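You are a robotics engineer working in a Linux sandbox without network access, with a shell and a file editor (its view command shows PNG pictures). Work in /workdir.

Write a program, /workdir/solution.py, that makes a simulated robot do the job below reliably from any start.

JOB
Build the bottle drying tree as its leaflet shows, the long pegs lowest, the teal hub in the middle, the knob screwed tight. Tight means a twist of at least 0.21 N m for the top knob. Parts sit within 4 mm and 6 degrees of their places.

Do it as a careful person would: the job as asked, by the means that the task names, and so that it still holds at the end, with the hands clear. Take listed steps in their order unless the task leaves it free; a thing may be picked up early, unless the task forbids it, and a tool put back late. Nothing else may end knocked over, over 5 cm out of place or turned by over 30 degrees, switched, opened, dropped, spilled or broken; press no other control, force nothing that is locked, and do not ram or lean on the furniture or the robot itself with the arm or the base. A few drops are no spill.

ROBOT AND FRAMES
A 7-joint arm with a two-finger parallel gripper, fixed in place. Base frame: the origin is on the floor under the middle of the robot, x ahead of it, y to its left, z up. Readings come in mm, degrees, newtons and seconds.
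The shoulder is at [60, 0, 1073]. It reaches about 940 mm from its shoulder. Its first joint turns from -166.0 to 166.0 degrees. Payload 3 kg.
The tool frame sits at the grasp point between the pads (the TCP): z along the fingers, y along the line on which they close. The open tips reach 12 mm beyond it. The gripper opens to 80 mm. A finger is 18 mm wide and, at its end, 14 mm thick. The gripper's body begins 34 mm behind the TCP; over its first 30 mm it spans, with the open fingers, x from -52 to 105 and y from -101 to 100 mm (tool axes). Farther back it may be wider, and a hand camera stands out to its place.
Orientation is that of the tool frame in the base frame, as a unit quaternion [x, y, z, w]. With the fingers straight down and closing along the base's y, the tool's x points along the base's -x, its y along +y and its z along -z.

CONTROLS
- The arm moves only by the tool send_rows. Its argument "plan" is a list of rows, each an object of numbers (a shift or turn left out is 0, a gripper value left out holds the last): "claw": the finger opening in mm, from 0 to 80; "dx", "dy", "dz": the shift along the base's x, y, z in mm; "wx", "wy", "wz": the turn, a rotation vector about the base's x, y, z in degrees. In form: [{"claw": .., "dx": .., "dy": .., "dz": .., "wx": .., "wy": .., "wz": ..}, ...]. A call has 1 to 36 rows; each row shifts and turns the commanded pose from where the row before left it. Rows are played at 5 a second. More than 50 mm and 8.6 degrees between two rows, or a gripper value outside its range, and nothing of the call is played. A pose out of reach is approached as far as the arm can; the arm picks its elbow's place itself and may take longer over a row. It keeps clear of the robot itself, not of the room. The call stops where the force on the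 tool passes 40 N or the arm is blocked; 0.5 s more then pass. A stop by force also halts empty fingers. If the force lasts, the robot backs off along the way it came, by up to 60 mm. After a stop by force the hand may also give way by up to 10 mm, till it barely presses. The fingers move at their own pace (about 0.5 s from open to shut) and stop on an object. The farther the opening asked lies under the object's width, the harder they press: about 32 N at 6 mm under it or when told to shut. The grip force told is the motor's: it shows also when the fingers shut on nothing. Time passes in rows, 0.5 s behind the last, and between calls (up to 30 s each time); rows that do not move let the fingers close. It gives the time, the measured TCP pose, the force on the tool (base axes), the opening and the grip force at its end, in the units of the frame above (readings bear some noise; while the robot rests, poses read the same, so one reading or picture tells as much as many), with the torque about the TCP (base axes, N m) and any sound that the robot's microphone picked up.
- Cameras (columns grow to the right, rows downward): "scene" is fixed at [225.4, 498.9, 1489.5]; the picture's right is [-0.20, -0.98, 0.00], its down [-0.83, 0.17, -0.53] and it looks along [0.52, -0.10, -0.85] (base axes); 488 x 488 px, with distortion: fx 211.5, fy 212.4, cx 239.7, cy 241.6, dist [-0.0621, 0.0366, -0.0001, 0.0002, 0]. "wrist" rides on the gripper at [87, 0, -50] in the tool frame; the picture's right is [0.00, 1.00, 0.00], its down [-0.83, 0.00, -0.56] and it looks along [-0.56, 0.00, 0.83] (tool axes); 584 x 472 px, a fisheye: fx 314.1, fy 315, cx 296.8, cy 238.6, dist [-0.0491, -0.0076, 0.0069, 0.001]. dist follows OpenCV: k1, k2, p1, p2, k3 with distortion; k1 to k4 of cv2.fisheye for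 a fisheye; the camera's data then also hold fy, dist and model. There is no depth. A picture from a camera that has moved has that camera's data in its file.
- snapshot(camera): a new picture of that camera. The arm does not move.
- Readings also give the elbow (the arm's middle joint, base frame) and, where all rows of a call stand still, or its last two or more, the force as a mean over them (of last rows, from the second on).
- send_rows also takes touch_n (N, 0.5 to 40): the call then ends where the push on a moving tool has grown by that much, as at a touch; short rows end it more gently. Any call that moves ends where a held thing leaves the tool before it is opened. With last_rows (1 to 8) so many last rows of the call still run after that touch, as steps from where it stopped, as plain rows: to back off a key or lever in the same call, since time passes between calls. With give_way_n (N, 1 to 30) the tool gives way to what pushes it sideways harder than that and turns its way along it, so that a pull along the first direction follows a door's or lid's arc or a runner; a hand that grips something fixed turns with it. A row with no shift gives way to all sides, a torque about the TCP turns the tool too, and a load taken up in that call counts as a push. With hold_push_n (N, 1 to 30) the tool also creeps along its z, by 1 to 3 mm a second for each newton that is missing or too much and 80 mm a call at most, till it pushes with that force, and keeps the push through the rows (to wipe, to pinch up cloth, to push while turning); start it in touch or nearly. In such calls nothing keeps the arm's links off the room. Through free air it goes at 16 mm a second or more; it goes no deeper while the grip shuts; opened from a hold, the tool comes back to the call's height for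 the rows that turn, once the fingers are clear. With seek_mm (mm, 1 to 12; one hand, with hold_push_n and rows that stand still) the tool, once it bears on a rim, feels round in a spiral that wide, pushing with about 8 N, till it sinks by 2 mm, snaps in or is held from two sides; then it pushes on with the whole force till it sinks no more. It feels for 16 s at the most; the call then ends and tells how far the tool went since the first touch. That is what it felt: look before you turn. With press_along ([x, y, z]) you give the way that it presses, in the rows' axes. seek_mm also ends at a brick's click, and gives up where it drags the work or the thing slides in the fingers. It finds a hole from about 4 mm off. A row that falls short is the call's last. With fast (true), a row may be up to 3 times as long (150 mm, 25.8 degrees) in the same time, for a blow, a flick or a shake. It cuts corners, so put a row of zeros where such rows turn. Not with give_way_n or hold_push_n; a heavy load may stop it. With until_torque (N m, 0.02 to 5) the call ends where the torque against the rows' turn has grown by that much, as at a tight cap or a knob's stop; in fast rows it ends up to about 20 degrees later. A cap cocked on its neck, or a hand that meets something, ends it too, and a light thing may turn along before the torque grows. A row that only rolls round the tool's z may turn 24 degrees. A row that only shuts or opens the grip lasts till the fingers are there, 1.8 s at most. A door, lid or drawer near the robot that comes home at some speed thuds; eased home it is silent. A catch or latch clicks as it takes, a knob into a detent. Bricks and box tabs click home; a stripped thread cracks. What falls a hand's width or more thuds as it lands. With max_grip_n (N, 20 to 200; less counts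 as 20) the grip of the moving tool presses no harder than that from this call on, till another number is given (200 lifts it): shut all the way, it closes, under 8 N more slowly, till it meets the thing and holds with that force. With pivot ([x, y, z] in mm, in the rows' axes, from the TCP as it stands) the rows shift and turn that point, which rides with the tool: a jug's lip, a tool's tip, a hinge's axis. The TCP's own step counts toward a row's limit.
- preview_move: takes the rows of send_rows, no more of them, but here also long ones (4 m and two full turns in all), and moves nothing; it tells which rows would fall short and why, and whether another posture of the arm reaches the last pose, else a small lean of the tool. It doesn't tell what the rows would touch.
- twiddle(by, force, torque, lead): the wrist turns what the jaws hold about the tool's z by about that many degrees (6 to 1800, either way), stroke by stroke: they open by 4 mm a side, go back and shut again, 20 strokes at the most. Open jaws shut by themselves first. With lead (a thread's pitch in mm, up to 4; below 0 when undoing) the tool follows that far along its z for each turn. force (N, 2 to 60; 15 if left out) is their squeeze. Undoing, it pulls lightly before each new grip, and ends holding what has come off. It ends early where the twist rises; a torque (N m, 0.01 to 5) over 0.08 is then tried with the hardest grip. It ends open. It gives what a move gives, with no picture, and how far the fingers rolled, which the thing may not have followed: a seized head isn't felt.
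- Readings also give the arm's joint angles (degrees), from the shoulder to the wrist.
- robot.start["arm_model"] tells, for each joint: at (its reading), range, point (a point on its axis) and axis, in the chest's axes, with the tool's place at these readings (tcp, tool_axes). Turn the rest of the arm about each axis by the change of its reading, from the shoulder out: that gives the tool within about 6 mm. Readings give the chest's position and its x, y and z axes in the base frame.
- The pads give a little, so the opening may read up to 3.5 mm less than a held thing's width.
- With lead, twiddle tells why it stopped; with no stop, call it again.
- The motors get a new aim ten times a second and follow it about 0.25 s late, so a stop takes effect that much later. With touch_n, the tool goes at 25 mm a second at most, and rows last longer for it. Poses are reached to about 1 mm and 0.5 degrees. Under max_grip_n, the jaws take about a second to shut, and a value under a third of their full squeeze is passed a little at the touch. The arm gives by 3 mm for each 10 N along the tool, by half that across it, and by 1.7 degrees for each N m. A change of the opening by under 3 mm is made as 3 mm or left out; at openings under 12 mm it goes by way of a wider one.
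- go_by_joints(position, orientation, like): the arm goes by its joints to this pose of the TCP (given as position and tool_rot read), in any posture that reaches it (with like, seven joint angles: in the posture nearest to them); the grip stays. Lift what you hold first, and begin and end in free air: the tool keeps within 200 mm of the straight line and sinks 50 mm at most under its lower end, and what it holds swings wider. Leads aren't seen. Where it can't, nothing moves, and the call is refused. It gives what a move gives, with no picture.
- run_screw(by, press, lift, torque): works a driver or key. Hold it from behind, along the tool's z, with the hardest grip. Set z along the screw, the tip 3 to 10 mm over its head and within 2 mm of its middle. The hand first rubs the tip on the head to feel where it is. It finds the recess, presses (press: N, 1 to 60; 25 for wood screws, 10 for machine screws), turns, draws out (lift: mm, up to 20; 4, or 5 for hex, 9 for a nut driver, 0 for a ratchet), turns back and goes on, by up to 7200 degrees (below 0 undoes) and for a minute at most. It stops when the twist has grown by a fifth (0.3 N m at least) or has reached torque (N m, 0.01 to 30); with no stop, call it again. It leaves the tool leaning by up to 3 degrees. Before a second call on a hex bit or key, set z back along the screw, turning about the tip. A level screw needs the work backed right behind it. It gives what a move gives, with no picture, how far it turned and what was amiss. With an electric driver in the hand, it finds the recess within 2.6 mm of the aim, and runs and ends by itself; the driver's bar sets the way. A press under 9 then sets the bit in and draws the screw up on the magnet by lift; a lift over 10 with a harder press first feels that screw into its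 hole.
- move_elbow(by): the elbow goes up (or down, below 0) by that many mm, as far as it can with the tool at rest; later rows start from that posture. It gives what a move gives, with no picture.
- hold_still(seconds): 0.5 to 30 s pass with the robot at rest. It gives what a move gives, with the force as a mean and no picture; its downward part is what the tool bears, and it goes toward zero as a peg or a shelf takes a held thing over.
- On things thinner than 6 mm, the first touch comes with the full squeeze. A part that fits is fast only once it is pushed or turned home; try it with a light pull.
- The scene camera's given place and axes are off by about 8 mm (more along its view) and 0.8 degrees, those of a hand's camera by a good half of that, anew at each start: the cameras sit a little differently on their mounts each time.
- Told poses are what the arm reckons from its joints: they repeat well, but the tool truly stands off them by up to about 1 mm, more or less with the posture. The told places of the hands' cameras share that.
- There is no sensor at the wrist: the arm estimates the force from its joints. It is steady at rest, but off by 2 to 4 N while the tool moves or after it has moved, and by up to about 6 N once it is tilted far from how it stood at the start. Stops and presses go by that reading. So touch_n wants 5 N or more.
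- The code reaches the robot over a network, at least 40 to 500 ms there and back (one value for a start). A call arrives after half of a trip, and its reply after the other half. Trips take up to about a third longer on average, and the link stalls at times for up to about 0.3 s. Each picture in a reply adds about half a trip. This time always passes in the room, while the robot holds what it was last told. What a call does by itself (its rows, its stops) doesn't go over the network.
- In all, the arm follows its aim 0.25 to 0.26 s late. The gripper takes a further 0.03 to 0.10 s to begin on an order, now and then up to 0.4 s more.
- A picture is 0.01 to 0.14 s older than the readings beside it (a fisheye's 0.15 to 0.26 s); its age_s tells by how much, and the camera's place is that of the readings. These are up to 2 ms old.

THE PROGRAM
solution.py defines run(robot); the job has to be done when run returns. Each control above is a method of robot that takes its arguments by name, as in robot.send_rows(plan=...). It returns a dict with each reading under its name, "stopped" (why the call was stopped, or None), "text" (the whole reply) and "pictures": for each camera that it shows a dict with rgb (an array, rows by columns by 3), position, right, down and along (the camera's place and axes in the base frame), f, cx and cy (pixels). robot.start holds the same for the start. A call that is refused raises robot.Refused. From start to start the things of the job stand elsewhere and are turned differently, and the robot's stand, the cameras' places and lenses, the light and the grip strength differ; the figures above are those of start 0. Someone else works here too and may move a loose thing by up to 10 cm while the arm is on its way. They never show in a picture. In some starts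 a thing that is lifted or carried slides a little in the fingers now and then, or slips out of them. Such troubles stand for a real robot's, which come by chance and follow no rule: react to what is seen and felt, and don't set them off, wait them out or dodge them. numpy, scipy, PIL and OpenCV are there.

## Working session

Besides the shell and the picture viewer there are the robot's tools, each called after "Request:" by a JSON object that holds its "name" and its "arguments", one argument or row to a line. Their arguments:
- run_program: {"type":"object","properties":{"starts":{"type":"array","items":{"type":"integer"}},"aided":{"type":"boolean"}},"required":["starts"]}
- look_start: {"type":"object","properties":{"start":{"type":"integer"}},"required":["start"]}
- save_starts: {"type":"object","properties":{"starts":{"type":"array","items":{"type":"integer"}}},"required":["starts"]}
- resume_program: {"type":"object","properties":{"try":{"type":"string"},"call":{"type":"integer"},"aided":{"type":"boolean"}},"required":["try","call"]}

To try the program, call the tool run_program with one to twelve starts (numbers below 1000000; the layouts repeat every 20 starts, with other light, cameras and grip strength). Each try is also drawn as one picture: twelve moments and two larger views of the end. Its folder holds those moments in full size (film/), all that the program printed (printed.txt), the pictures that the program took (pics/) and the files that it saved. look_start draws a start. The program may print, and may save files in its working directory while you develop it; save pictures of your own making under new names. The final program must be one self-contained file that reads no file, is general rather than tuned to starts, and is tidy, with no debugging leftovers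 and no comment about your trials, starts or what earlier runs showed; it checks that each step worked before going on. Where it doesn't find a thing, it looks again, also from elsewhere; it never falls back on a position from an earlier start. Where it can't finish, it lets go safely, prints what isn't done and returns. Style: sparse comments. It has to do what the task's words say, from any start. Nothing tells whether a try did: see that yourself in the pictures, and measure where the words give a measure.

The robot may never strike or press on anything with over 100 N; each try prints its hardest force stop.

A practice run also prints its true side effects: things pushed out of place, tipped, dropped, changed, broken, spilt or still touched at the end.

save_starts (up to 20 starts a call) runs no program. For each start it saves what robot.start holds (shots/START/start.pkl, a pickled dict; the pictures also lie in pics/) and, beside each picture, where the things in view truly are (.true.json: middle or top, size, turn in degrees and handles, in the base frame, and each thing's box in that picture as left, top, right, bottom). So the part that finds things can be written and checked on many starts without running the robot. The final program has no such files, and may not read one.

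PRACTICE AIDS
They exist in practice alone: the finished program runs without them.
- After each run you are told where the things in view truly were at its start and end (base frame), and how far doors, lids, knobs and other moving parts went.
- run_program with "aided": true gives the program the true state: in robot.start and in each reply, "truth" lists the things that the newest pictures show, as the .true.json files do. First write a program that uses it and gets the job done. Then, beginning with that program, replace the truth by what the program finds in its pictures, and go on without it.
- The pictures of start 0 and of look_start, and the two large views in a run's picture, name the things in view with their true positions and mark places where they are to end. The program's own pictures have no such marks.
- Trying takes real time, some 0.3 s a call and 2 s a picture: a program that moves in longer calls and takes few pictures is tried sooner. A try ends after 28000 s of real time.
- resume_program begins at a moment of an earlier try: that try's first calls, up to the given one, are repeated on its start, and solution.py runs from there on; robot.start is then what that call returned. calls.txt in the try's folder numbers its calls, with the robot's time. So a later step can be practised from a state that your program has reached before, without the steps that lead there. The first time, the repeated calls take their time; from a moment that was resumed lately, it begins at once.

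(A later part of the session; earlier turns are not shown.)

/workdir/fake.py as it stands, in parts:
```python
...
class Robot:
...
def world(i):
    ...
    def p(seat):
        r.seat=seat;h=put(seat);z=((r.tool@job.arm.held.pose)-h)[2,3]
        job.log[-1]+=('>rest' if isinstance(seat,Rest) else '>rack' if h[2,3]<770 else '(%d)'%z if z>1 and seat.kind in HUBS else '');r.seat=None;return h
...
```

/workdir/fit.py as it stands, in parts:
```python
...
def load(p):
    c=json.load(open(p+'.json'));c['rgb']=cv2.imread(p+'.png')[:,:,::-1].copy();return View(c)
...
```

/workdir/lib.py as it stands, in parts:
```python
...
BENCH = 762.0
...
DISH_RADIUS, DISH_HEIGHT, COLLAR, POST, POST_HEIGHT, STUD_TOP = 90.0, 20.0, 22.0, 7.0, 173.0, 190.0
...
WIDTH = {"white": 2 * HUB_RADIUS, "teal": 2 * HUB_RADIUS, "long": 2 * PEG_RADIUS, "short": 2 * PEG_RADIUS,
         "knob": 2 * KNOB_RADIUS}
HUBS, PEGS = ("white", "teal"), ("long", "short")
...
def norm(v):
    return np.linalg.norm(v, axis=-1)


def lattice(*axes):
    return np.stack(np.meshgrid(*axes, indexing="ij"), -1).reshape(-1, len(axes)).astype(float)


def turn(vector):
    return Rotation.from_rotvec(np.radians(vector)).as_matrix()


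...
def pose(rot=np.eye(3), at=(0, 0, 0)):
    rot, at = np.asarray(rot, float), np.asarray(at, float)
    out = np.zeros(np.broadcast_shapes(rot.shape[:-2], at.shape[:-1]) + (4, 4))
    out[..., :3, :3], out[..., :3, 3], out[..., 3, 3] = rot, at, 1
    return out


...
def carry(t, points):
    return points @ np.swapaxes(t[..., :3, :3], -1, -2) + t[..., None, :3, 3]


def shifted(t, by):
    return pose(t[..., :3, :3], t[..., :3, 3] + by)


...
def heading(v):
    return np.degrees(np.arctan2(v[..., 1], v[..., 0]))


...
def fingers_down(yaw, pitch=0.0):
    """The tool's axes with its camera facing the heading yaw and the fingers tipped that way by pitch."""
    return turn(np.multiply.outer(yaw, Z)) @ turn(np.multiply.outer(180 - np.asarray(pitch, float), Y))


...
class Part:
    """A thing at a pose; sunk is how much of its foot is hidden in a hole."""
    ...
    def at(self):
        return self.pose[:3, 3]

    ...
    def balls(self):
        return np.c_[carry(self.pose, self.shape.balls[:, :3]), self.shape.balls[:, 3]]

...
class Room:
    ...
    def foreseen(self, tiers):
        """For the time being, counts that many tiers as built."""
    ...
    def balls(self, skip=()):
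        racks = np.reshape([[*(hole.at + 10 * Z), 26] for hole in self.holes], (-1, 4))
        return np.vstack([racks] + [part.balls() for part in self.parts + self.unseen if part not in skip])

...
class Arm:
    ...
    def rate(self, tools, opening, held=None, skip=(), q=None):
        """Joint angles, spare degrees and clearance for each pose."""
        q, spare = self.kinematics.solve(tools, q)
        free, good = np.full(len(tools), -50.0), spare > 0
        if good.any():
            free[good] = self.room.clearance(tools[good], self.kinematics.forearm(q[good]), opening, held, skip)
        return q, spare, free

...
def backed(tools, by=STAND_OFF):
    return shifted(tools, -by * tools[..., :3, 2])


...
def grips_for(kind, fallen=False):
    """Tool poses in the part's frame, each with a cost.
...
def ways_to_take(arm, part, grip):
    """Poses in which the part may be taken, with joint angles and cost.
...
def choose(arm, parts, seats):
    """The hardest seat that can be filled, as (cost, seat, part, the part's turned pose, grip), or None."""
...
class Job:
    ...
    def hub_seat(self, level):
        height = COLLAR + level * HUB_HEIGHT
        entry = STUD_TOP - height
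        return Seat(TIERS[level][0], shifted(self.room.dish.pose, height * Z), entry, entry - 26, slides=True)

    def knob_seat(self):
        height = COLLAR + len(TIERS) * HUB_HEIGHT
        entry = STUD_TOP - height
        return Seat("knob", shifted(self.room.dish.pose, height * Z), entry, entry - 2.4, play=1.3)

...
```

View /workdir/pics/a.png

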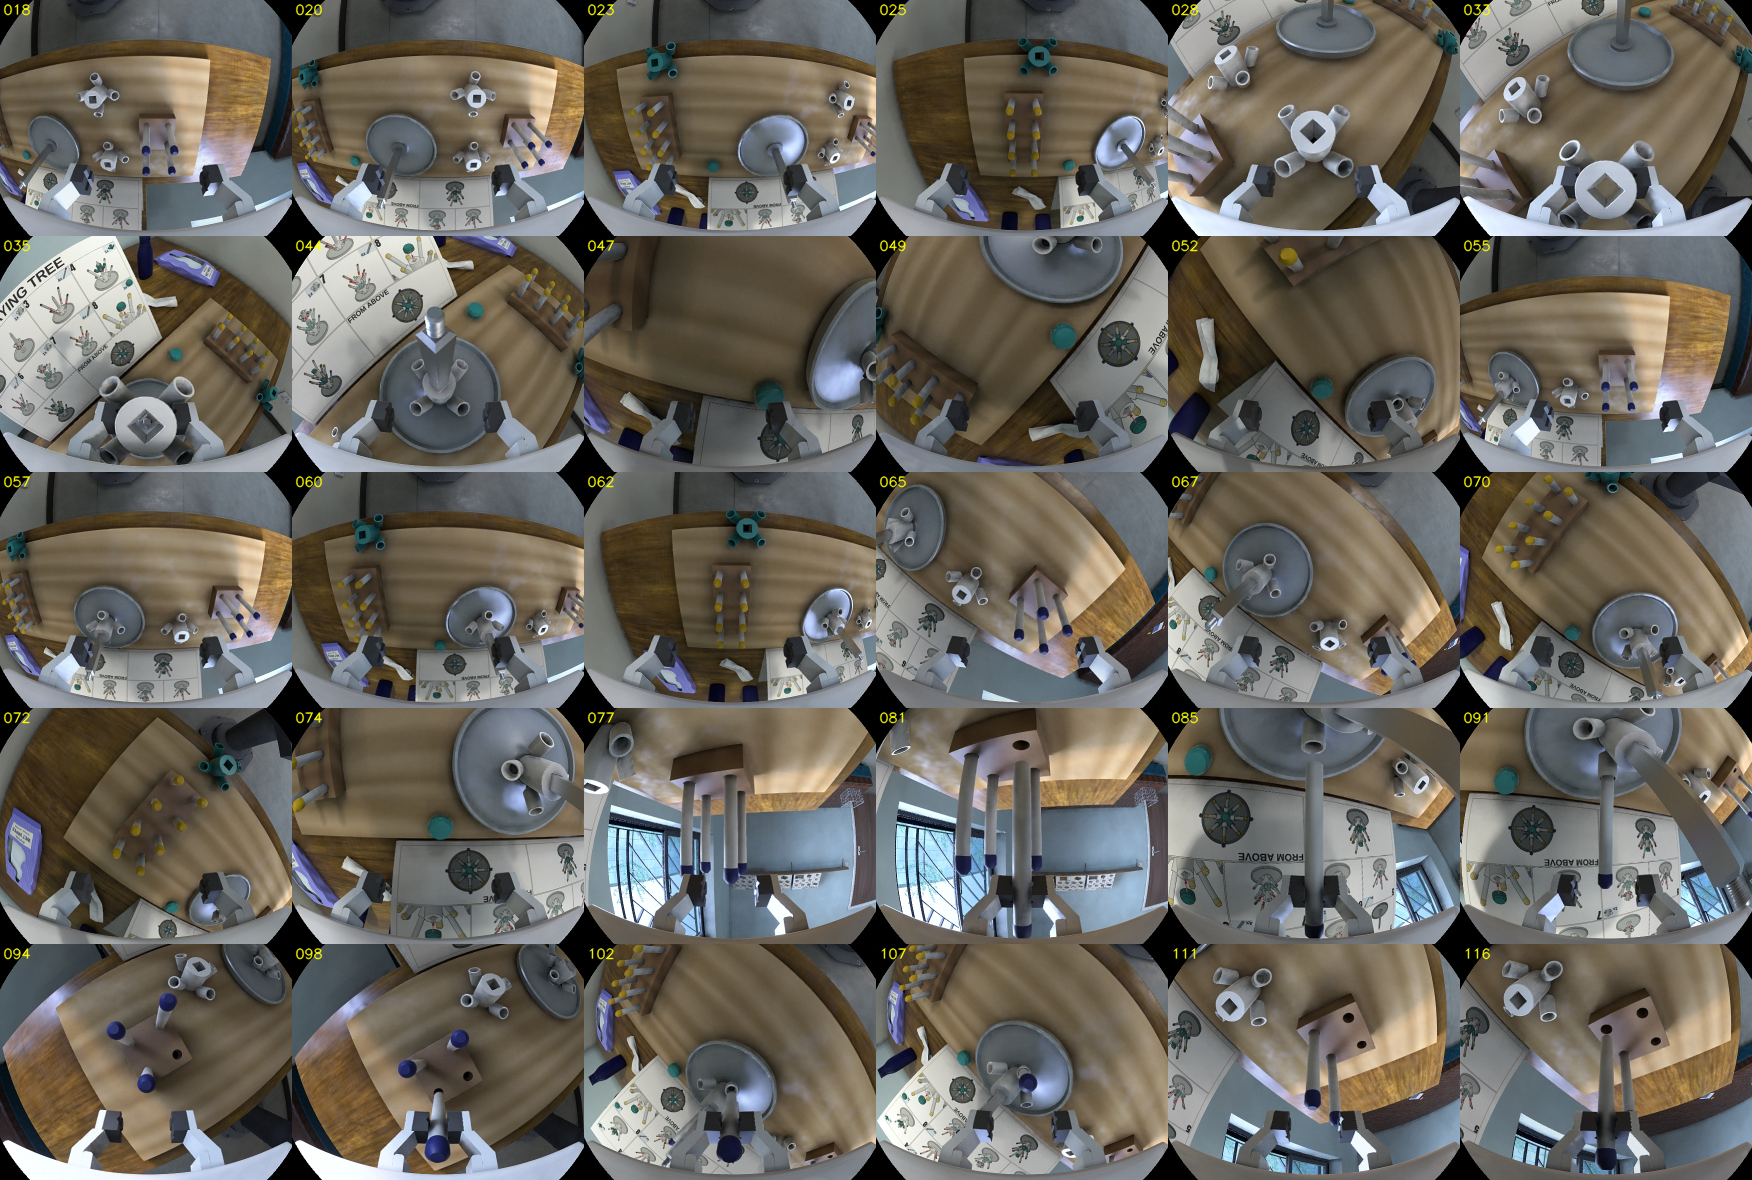

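```bash
cd /workdir && for f in runs/0{18,19,20,21}_*/notes.txt; do n=$(grep -n "no longer" $f | head -1 | cut -d: -f1); if [ -n "$n" ]; then echo "== $f"; head -n $n $f | grep -E " take | drift" | tail -1 | cut -c1-110; sed -n "${n}p" $f | cut -c1-120; tail -n +$n $f | grep -E " take " | head -1 | cut -c1-110; fi; done
```

```text
== runs/018_start60/notes.txt
  41   31 v9 take white [349.7 527.1 761.7] tilt 0 pitch -57
  63   55 v12 TROUBLE Trouble('the white hub was no longer where it had been')
  93   86 v20 take white [452.1 643.7 762.4] tilt 0 pitch 0
== runs/018_start65/notes.txt
1129  586 v73 take knob [470.3 398.8 762.1] tilt 0 pitch 0
1155  610 v76 TROUBLE Trouble('the knob was no longer where it had been')
1176  628 v81 take knob [394.3 379.3 762.3] tilt 0 pitch 0
== runs/018_start70/notes.txt
 825  476 v54 take white [452.4 572.7 762.7] tilt 0 pitch 0
 850  496 v57 TROUBLE Trouble('the white hub was no longer where it had been')
 896  530 v65 take white [408.  616.8 762.2] tilt 0 pitch 0
== runs/020_start88/notes.txt
 467  256 v35 take teal [356.7 500.5 762.2] tilt 0 pitch 0
 487  268 v38 TROUBLE Trouble('the teal hub was no longer where it had been')
 535  297 v46 take teal [261.9 513.9 761.8] tilt 0 pitch -20
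== runs/021_start103/notes.txt
 737  424 v52 take white [345.3 537.2 762.4] tilt 0 pitch 0
 753  441 v55 TROUBLE Trouble('the white hub was no longer where it had been')
 787  472 v63 take white [308.1 459.3 761.6] tilt 0 pitch 0
== runs/021_start109/notes.txt
 145   88 v13 take knob [541.3 328.  762.1] tilt 0 pitch 0
 164  107 v16 TROUBLE Trouble('the knob was no longer where it had been')
 196  129 v21 take long [151.8 603.4 762.2] tilt 0 pitch -32
== runs/021_start97/notes.txt
 137   85 v13 take knob [680.2 431.5 762.2] tilt 0 pitch -35
 156  102 v16 TROUBLE Trouble('the knob was no longer where it had been')
 179  122 v21 take knob [612.6 369.2 762.2] tilt 0 pitch 0
== runs/021_start99/notes.txt
 154   91 v13 take knob [503.9 310.2 762.1] tilt 0 pitch -20
 171  109 v16 TROUBLE Trouble('the knob was no longer where it had been')
 195  131 v21 take knob [467.7 271.1 762.2] tilt 0 pitch -20
```

```bash
cd /workdir && python3 - <<'EOF'
from fake import *
for i in range(20):
    job=world(i);room=job.room
    f=lambda p:'(%4.0f,%4.0f)'%((p.at-room.origin)@np.cross(room.back,Z),(p.at-room.origin)@room.back)
    print(i,'r%.0f'%norm((room.dish.at-job.arm.kinematics.shoulder)[:2]),' '.join(p.kind[0]+f(p) for p in room.loose if p.kind not in PEGS))
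EOF
```

```text
0 r713 w(-175,  20) t( -46,-164) w(-165,-135) k( 154,  22)
1 r681 w(-175,  19) t( 179,-144) w(-165,-135) k( 131,  43)
2 r622 w(-175,  20) t(  34,-174) w(-165,-136) k( 122,  30)
3 r563 w(-175,  19) t( -59,-153) w(-165,-135) k( 161,   9)
4 r613 w(-174,  20) t( 310,-188) w(-164,-136) k( 163,  59)
5 r584 w(-175,  20) t(  63,-165) w(-165,-135) k( 160,  10)
6 r729 w(-175,  20) t( 246,-208) w(-165,-135) k( 152,  60)
7 r523 w(-168,  43) t( 100,-189) w(-164,-136) k( 160,   9)
8 r663 w(-167,  50) t( 156, -27) w(-165,-136) k( 157,  54)
9 r566 w(-175,  19) t( 169,-115) w(-164,-136) k( 160,   9)
10 r665 w(-175,  19) t(  47,-187) w(-164,-136) k( 171,  42)
11 r715 w(-174,  19) t( 180, -59) w(-154,-191) k( 151,  51)
12 r665 w(-174,  20) t( 130,-197) w(-145,-191) k( 149,  51)
13 r622 w(-175,  19) t( 231,-189) w(-165,-135) k( 129,  28)
14 r566 w(-175,  19) t(  86,-183) w(-165,-136) k( 156,  80)
15 r720 w(-174,  20) t( 173,-190) w(-142,-197) k( 169,  59)
16 r665 w(-174,  20) t( 168,-180) w(-165,-135) k( 170,  20)
17 r663 w(-174,  19) t(  63,-149) w(-151,-170) k( 136,  81)
18 r671 w(-175,  19) t( 384, -89) w(-144,-187) k( 150,  79)
19 r515 w(-174,  20) t( 155,-195) w(-165,-135) k( 148,  20)
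```

```bash
cd /workdir && cat > t42.py <<'EOF'
# a part moved by 50-100 mm just before it is taken: is there a grip?
from fake import *
def cases(seed,n,layouts=range(20)):
    rng=np.random.default_rng(seed)
    for i in layouts:
        job=world(i);room,arm=job.room,job.arm;loose=list(room.loose)
        whites=sorted([p for p in loose if p.kind=='white'],key=lambda p:-(p.at-room.origin)@room.back)
        teal=[p for p in loose if p.kind=='teal'][0];knob=[p for p in loose if p.kind=='knob'][0]
        for part,tiers,seat in ((knob,3,job.knob_seat()),(teal,1,job.hub_seat(1)),(whites[0],2,job.hub_seat(2))):
            room.loose=[p for p in loose if p is not whites[1]]
            with room.foreseen(tiers):
                plan=choose(arm,[part],[seat]);easy=plan and ways_to_take(arm,plan[2],plan[4])[2].min()<45
            t=tiers if easy else 0
            if t: room.loose=[p for p in room.loose if p is part or p.kind=='knob' or p.kind=='short' and t<3 or p.kind=='white' and t<3]
            was=part.pose.copy();k=0
            while k<n:
                part.pose=shifted(was,rng.uniform(50,100)*turn(rng.uniform(0,360)*Z)[:,0])
                R=15 if part is knob else 45;back=(part.at-room.origin)@room.back
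                b=room.balls([part])
                if norm(part.at-room.dish.at)<90+R+3 or back>115-R or back<-230 or (norm(b[:,:2]-part.at[:2])-b[:,3]).min()<R: continue
                k+=1
                with room.foreseen(t):
                    if not t: room.planned=[Part('white',shifted(room.dish.pose,COLLAR*Z))]
                    yield i,job,part,t
            part.pose=was
def best(job,part,grips): return min(l+ways_to_take(job.arm,part,g)[2].min(initial=np.inf) for g,l in grips)
if __name__=='__main__':
    import collections;N=collections.Counter();B=collections.Counter();out=[]
    for i,job,part,t in cases(0,int(sys.argv[1]),range(int(sys.argv[2]),20,2)):
        c=best(job,part,grips_for(part.kind));N[part.kind,t]+=1
        if np.isinf(c):
            B[part.kind,t]+=1;room=job.room
            print(i,part.kind,t,'right %.0f back %.0f d %.0f'%((part.at-room.origin)@np.cross(room.back,Z),(part.at-room.origin)@room.back,norm(part.at-room.origin)),flush=True)
            out.append((i,part.kind,part.pose,[(p.kind,p.pose,p.sunk) for p in room.loose if p is not part],[(p.kind,p.pose,p.sunk) for p in room.planned]))
    print({k:(B[k],N[k]) for k in N});pickle.dump(out,open('stuck%s.pkl'%sys.argv[2],'wb'))
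EOF
(timeout 560 python3 t42.py 15 0 > a.txt 2>&1 &) ; timeout 560 python3 t42.py 15 1 > b.txt 2>&1; sleep 5; cat a.txt b.txt
```

```text
0 knob 0 right 225 back 50 d 231
0 knob 0 right 217 back 87 d 234
0 knob 0 right 232 back 83 d 247
0 knob 0 right 95 back 89 d 130
0 teal 1 right 31 back -138 d 141
0 teal 1 right 34 back -134 d 138
0 white 2 right -126 back 66 d 142
2 white 2 right -123 back 67 d 140
2 white 2 right -142 back 62 d 154
2 white 2 right -138 back 60 d 150
2 white 2 right -126 back 64 d 141
4 knob 0 right 101 back 97 d 140
4 knob 0 right 110 back 96 d 146
4 knob 0 right 87 back 68 d 111
4 white 2 right -138 back 60 d 151
4 white 2 right -144 back 64 d 157
6 knob 0 right 224 back 49 d 229
6 knob 0 right 239 back 99 d 259
6 knob 0 right 82 back 82 d 116
6 knob 0 right 248 back 87 d 263
6 knob 0 right 212 back 36 d 215
6 white 2 right -260 back 46 d 264
6 white 2 right -248 back 56 d 254
6 white 2 right -138 back 70 d 155
6 white 2 right -238 back 56 d 244
6 white 2 right -235 back 55 d 241
6 white 2 right -259 back 65 d 267
6 white 2 right -128 back 67 d 144
8 knob 0 right 106 back 82 d 135
8 knob 0 right 213 back 35 d 216
8 knob 0 right 103 back 51 d 115
8 knob 0 right 99 back 52 d 112
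8 knob 0 right 206 back 39 d 209
8 knob 0 right 107 back 94 d 142
8 knob 0 right 116 back 87 d 145
8 knob 0 right 210 back 43 d 214
8 knob 0 right 108 back 80 d 135
8 knob 0 right 201 back 20 d 202
10 knob 0 right 100 back 87 d 133
10 knob 0 right 147 back 94 d 175
10 knob 0 right 245 back 79 d 257
10 knob 0 right 252 back 62 d 259
10 knob 0 right 235 back 58 d 242
10 white 2 right -131 back 50 d 140
10 white 2 right -144 back 66 d 159
12 knob 0 right 64 back 92 d 112
12 knob 0 right 227 back 67 d 237
12 knob 0 right 94 back 91 d 131
12 knob 0 right 98 back 59 d 115
12 knob 0 right 227 back 56 d 234
12 white 2 right -146 back 67 d 161
14 knob 0 right 98 back 72 d 122
14 knob 0 right 102 back 42 d 110
14 knob 0 right 94 back 97 d 135
14 knob 0 right 100 back 46 d 110
14 white 2 right -133 back 54 d 143
14 white 2 right -121 back 69 d 140
16 knob 0 right 208 back -51 d 214
16 knob 0 right 227 back 96 d 247
16 knob 0 right 211 back 51 d 217
16 knob 0 right 118 back 85 d 145
16 white 2 right -146 back 69 d 161
18 knob 0 right 94 back 55 d 109
18 knob 0 right 98 back 58 d 114
18 knob 0 right 106 back 48 d 116
18 knob 0 right 81 back 87 d 119
18 knob 0 right 247 back 69 d 256
18 white 2 right -146 back 65 d 159
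{('knob', 0): (45, 150), ('teal', 1): (2, 135), ('white', 2): (21, 150), ('teal', 0): (0, 15)}
1 knob 0 right 66 back 93 d 114
1 knob 0 right 131 back 95 d 162
1 knob 0 right 205 back 50 d 211
1 knob 0 right 200 back 50 d 206
1 white 2 right -126 back 65 d 141
3 knob 0 right 212 back -4 d 212
3 knob 0 right 108 back 82 d 135
3 knob 0 right 241 back 67 d 250
3 teal 1 right -103 back -103 d 145
3 white 2 right -137 back 59 d 149
3 white 2 right -125 back 63 d 140
5 knob 0 right 86 back 73 d 113
5 knob 0 right 209 back 43 d 213
5 knob 0 right 91 back 70 d 115
7 knob 0 right 117 back 95 d 151
7 knob 0 right 162 back 99 d 190
7 knob 0 right 210 back -23 d 211
7 knob 0 right 123 back 83 d 148
7 knob 0 right 92 back 71 d 116
7 white 0 right -234 back 63 d 243
7 white 0 right -235 back 60 d 242
9 knob 0 right 112 back 75 d 135
9 knob 0 right 209 back -5 d 209
9 knob 0 right 110 back 50 d 121
9 knob 0 right 132 back 82 d 156
9 knob 0 right 155 back -66 d 168
11 knob 0 right 192 back 84 d 209
11 knob 0 right 183 back 95 d 206
11 knob 0 right 230 back 99 d 251
11 knob 0 right 209 back 70 d 220
11 knob 0 right 191 back 89 d 211
11 knob 0 right 202 back 87 d 220
11 knob 0 right 85 back 80 d 116
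11 knob 0 right 220 back 55 d 227
11 knob 0 right 82 back 87 d 119
11 knob 0 right 121 back 94 d 153
11 knob 0 right 95 back 52 d 108
11 teal 1 right 176 back -8 d 176
11 white 2 right -131 back 50 d 140
11 white 2 right -144 back 66 d 159
13 knob 0 right 75 back 83 d 112
15 knob 0 right 105 back 77 d 130
15 knob 0 right 92 back 100 d 136
15 knob 0 right 230 back 86 d 246
15 knob 0 right 249 back 56 d 255
15 knob 0 right 223 back 51 d 229
15 knob 0 right 118 back 99 d 154
15 white 2 right -132 back 54 d 143
15 white 2 right -121 back 70 d 139
17 knob 0 right 81 back 71 d 108
17 knob 0 right 214 back 53 d 221
17 knob 0 right 85 back 68 d 109
17 white 2 right -149 back 69 d 164
17 white 2 right -146 back 68 d 161
17 white 2 right -130 back 48 d 139
19 knob 0 right 151 back 89 d 176
19 knob 0 right 104 back 55 d 118
19 knob 0 right 101 back 44 d 110
{('knob', 0): (44, 150), ('teal', 1): (2, 150), ('white', 2): (10, 135), ('white', 0): (2, 15)}
```

```bash
cd /workdir && cat > t43.py <<'EOF'
# which freedoms help in the stuck cases?
from fake import *
from t42 import best
W={}
def stuck(k):
    for i,kind,P,loose,planned in pickle.load(open('stuck%s.pkl'%k,'rb')):
        if i not in W: W[i]=world(i)
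        job=W[i];room=job.room;part=Part(kind,P);room.loose=[Part(*p) for p in loose]+[part];room.planned=[Part(*p) for p in planned]
        yield i,job,part
def rich(job,part,pitches,depths,xs,ys,spare_open,ystep=15):
    arm=job.arm;kind=part.kind;b=-99,None
    yaws=np.arange(0,360,ystep) if kind=='knob' else 45+np.arange(0,360,90)+heading(part.pose[:3,0])
    for y in ys:
        op=WIDTH[kind]+spare_open+2*abs(y)
        L=lattice(yaws,pitches,depths,xs);R=fingers_down(L[:,0],L[:,1])
        T=pose(R,part.top-np.outer(L[:,2],Z)+R[:,:,0]*L[:,3:4]+R[:,:,1]*y)
        tips=carry(T,lattice([-9,9],[0],[12]))[...,2].min(1);T,L=T[tips>BENCH+.5],L[tips>BENCH+.5]
        q,sp,fr=arm.rate(T,op,skip=[part])
        g=fr>b[0]
        if not g.any(): continue
        for t in (backed(T[g],25),shifted(T[g],30*Z)):
            _,s2,f2=arm.rate(t,op,skip=[part],q=q[g]);fr[g]=np.minimum(fr[g],f2)
        if fr.max()>b[0]: b=fr.max(),np.r_[L[fr.argmax()],y]
    return b
if __name__=='__main__':
  for i,job,part in stuck(sys.argv[1]):
    room=job.room;k=part.kind=='knob';P=np.arange(-55,31,5) if k else np.arange(-70,61,5)
    r=[rich(job,part,P,[6],[0],[0],22,7.5),rich(job,part,P,[6,0],[0],[0],10,7.5),rich(job,part,P,[0],[0,-6,6],[0],10),rich(job,part,P,[0],[0],[0,-18,-9,9,18],10)]
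    late=''
    if k:
        room.loose=[part]
        room.planned=[]
        with room.foreseen(3): late='late %s %.0f'%(np.isfinite(best(job,part,grips_for('knob'))),rich(job,part,P,[6,0],[0],[0],10,7.5)[0])
    print(i,part.kind,'%4.0f %4.0f d%.0f'%((part.at-room.origin)@np.cross(room.back,Z),(part.at-room.origin)@room.back,norm(part.at-room.origin)),' '.join('%3.0f'%x[0] for x in r),late,flush=True)
EOF
(timeout 560 python3 t43.py 0 > a.txt 2>&1 &) ; timeout 560 python3 t43.py 1 > b.txt 2>&1; sleep 20; cat a.txt b.txt | sort -k2,2 -k3,3n
```

```text
12 knob   64   92 d112  -6  -4  -3  -2 late False -15
1 knob   66   93 d114  -4  -2  -2  -1 late False -15
13 knob   75   83 d112  -6  -3  -2   2 late False -9
17 knob   81   71 d108  -3  -2   1   5 late False -9
18 knob   81   87 d119  -4   1  -2   6 late False -9
11 knob   82   87 d119  -2  -2  -2  -2 late False -10
6 knob   82   82 d116  -1   2   3   8 late False -9
11 knob   85   80 d116   1   2   2   3 late False -10
17 knob   85   68 d109  -2   0   2   6 late False -9
5 knob   86   73 d113   2   5   3  10 late False -8
4 knob   87   68 d111  -2  -1  -1   9 late False -8
5 knob   91   70 d115   4   7   4  12 late False -7
15 knob   92  100 d136  -7  -4  -0  -2 late False -10
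7 knob   92   71 d116   0   1   3   9 late False -8
12 knob   94   91 d131  -6  -2   1   6 late False -6
14 knob   94   97 d135  -6  -6  -2  -6 late False -7
18 knob   94   55 d109   3   5  11   9 late False -6
0 knob   95   89 d130  -0   3   5   8 late False -6
11 knob   95   52 d108   0   2   4   5 late False -7
12 knob   98   59 d115   6   9  10  12 late False -7
14 knob   98   72 d122   3   6   3  11 late False -6
18 knob   98   58 d114   8   9  10  12 late False -7
8 knob   99   52 d112  -1  -0   0   2 late False -5
10 knob  100   87 d133  -2   1   1   1 late False -6
14 knob  100   46 d110   7   8  11  10 late False -5
19 knob  101   44 d110   7   9  10  10 late False -4
4 knob  101   97 d140  -6  -0  -2  -4 late False -6
14 knob  102   42 d110   8   9  10  11 late False -2
8 knob  103   51 d115   1   2   3   2 late False -3
19 knob  104   55 d118   5   9   9  14 late False -2
15 knob  105   77 d130  10  13  10  17 late False -6
18 knob  106   48 d116  10  11  16  16 late False -2
8 knob  106   82 d135   2   6   8   6 late False -6
8 knob  107   94 d142  -2   2   3   3 late False -6
3 knob  108   82 d135  -1   3   6   7 late False -6
8 knob  108   80 d135  -1   7  10   8 late False -6
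4 knob  110   96 d146  -3   2   2   2 late False -6
9 knob  110   50 d121  12  15  16  19 late False 0
9 knob  112   75 d135   3   7   9  11 late False -2
8 knob  116   87 d145   4   7   7  10 late False -6
7 knob  117   95 d151  -4   2   0  -0 late False -6
15 knob  118   99 d154  -3   2   1   0 late False -6
16 knob  118   85 d145   6   8  11  11 late False -6
11 knob  121   94 d153  -1   5   6   5 late False -6
7 knob  123   83 d148   6   9   6   7 late False -5
1 knob  131   95 d162   8  11  11  14 late False -6
9 knob  132   82 d156   7  12  13  12 late False -3
10 knob  147   94 d175  -1   4   6   6 late False -4
19 knob  151   89 d176   3   8  10  10 late False -0
9 knob  155  -66 d168   4   4   7  10 late True 21
7 knob  162   99 d190   4   6   8  12 late False -2
11 knob  183   95 d206  -3  -0   4   3 late False 3
11 knob  191   89 d211  -5  -2  -2   1 late False 3
11 knob  192   84 d209  -3  -2  -1   3 late False 2
1 knob  200   50 d206   7   9   9  12 late False 7
8 knob  201   20 d202  -2  -2  -1  -0 late True 9
11 knob  202   87 d220  -6  -2  -2   0 late False 2
1 knob  205   50 d211   6   7   8  12 late True 8
8 knob  206   39 d209   4   5   5   4 late True 10
16 knob  208  -51 d214   2   4   4   4 late True 9
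11 knob  209   70 d220   2   2  -2   5 late False 2
5 knob  209   43 d213   3   5   5   9 late True 10
9 knob  209   -5 d209  -1  -1   1   8 late True 8
7 knob  210  -23 d211   1   3   6   5 late True 7
8 knob  210   43 d214   1   5   5   5 late True 11
16 knob  211   51 d217   2   2   7   8 late True 9
3 knob  212   -4 d212  -1  -0   4   5 late True 5
6 knob  212   36 d215   0   4   5   5 late True 15
8 knob  213   35 d216  -1   1   2   2 late True 12
17 knob  214   53 d221   3   3   8   6 late True 9
0 knob  217   87 d234   4  12   7  20 late False 0
11 knob  220   55 d227  -6  -6  -3  -1 late True 10
15 knob  223   51 d229   0   0   0   4 late True 11
6 knob  224   49 d229  -0  -0  -0   4 late True 10
0 knob  225   50 d231  -3  -3  -2   2 late True 9
12 knob  227   56 d234   1   3   6   5 late True 10
12 knob  227   67 d237   9   9  10  15 late False 8
16 knob  227   96 d247   8   8  10  14 late False 0
11 knob  230   99 d251  -6  -5   1  -2 late False -2
15 knob  230   86 d246   9   9   8  12 late False 5
0 knob  232   83 d247  -3   2   0  10 late False 2
10 knob  235   58 d242   1   1  -4   7 late True 8
6 knob  239   99 d259   1   5   9   5 late False 4
3 knob  241   67 d250   7   8   8   9 late True 14
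10 knob  245   79 d257   5   5   7  11 late False 6
18 knob  247   69 d256   5   5   3  10 late True 15
6 knob  248   87 d263   5   6   6   8 late True 11
15 knob  249   56 d255  -6  -6  -4  -3 late True 10
10 knob  252   62 d259  -4  -4  -3  -3 late False 7
3 teal -103 -103 d145  40  40  40  40 
0 teal   31 -138 d141  22  28  29  28 
0 teal   34 -134 d138  22  28  30  28 
11 teal  176   -8 d176   4   5   5  11 
6 white -260   46 d264  24  29  29  29 
6 white -259   65 d267  10  16  23  26 
6 white -248   56 d254  20  33  33  33 
6 white -238   56 d244  27  33  33  33 
6 white -235   55 d241  26  33  33  33 
7 white -235   60 d242  15  16  16  19 
7 white -234   63 d243  14  16  17  19 
17 white -149   69 d164  10  10  11  11 
12 white -146   67 d161  10  10  11  10 
16 white -146   69 d161   8   9  10   9 
17 white -146   68 d161   9   9  11   9 
18 white -146   65 d159  11  11  11  11 
10 white -144   66 d159  10  10  11  10 
11 white -144   66 d159   9  10  11  10 
4 white -144   64 d157  10  11  11  11 
2 white -142   62 d154  10  10  11  10 
2 white -138   60 d150   9   9  11  12 
4 white -138   60 d151   9  10  11  10 
6 white -138   70 d155  -6  -6  -4   4 
3 white -137   59 d149   9  10  11  10 
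14 white -133   54 d143  10  10  11  11 
15 white -132   54 d143   9   9  11   9 
10 white -131   50 d140  11  11  11  11 
11 white -131   50 d140  11  11  11  11 
17 white -130   48 d139  11  11  11  11 
6 white -128   67 d144   2   2   4  -0 
0 white -126   66 d142   2   2   4  -1 
1 white -126   65 d141   2   2   4  -1 
2 white -126   64 d141   3   3   4   2 
3 white -125   63 d140   3   3   5   1 
2 white -123   67 d140  -0  -0   1   0 
14 white -121   69 d140  -3  -1   1  -1 
15 white -121   70 d139  -4  -4  -2  -6 
```

```bash
cd /workdir && cat dev_drop.py; cat t29.py; cat nt.sh
```

```text
_RNG=[];_DROPS=[0]
_travel=Arm.travel
def _dropping(self,goal,claw=None):
    if not _RNG: _RNG.append(np.random.default_rng(int(abs(self.robot.start['pictures']['scene']['position'][0])*1000)))
    rng=_RNG[0]
    if self.held and _DROPS[0]<6 and type(getattr(_JOB[0],'_seat',None)) is Seat and _JOB[0]._seat.places[0,2,3]>772 and apart(self.tool,goal)[0]>30 and rng.random()<0.33:
        _DROPS[0]+=1;path=self.paced(list(self.route(goal,self.gap)),32);n=int(rng.integers(len(path)));total=len(path);path=np.concatenate([path,path[-1:],path[-1:]])[:n+3]
        before=np.concatenate([self.tool[None],path[:-1]])
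        moves=np.c_[path[:,:3,3]-before[:,:3,3],turn_of(path[:,:3,:3]@np.swapaxes(before[:,:3,:3],1,2))]
        rows=[dict(zip(("dx","dy","dz","wx","wy","wz"),m.tolist())) for m in moves]
        rows[n]['claw']=WIDTH[self.held.kind]+14.
        for i in range(0,len(rows),36): self.read(self.robot.send_rows(plan=rows[i:i+36]))
        d=self.tool[:3,3]-self.room.dish.at
        note('DROPPED',self.held.kind,'row %d/%d r %.0f up %.0f'%(n,total,norm(d[:2]),d[2]))
        self.move(backed(self.tool,30),claw=60);self.grip(0)
    return _travel(self,goal,claw)
Arm.travel=_dropping
def _truth_odd(s,*a):
    for t in _TRUTH[0] or []:
        c=np.array(t['centre']);d=c-s.room.dish.at
        if t['name']!='drip dish' and t.get('tilt',0)>8 and not any(norm(c-p.middle)<8 for p in s.room.parts): _ODD[(t['name'],tuple(np.round(c/10)))]='%s %s r %.0f up %.0f tilt %.0f'%(t['name'],c,norm(d[:2]),d[2],t['tilt'])
_ODD={};_SAID=set()
def _say(r,s):
    if _JOB[0].room.dish is None: return
    _truth_odd(_JOB[0])
    for k in set(_ODD)-_SAID: _SAID.add(k);note('   odd',_ODD[k])
_wrap(Arm,'view',_say)
from fake import *
exec(open('t27.py').read().split('for r,inside')[0].split('\n',1)[1])
for n in range(int(sys.argv[2])):
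    lay=rng.integers(20);job=world(lay);t=int(rng.integers(1,4));stage(job,t,int(rng.integers(0,4)));kind=TIERS[t-1][1];room=job.room
    room.loose.remove([p for p in room.loose if p.kind==kind][0]);r=rng.uniform(98,float(sys.argv[3]))
    p=lying(job,kind,r,0)
    if p is None: continue
    room.loose.append(p);t0=time.time();sd=job.set_down
    def set_down(seat):
        h=[];put=job.put
        job.put=lambda s:(h.append(put(s)),h[0])[1];sd(seat);job.put=put
        if Part(kind,h[0]).fallen: room.loose.append(Part(kind,h[0]))
    job.set_down=set_down
    pu=job.push
    def push(part):
        job.robot.kind='short';t1=time.time();ok=pu(part)
        if ok: w=job.arm.lost_at-part.middle;room.loose.append(part.placed(shifted(part.pose,w)));job.log.append('PUSH%.0f lean%.0f'%(norm(w),angle_between(job.arm.tool[:3,2],-Z)))
        job.log.append('(%.0fs)'%(time.time()-t1));return ok
    job.push=push
    try: job.mount_peg(t-1);res='ok' if not any(q.fallen for q in room.loose) else 'LEFT'
    except Trouble as e: res='FAIL '+str(e)
    print(lay,kind,t,'r%.0f'%r,'bearing %.0f'%((heading(p.middle-room.dish.at)-45+180)%360-180),'radial %.0f'%angle_between(p.axis,(p.middle-room.dish.at)*[1,1,0]),' '.join(job.log),res,'t%.0f'%(time.time()-t0),flush=True)
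#!/bin/sh
# nt.sh RUN_start : short notes
sed -e 's/stopped in row \([0-9]*\): the force on the tool changed by as much as was asked; the commanded pose now lies on the row.s line, as far along as the tool got/TOUCH\1/' -e 's/  */ /g' /workdir/runs/$1/notes.txt | cut -c1-${2:-230}
```

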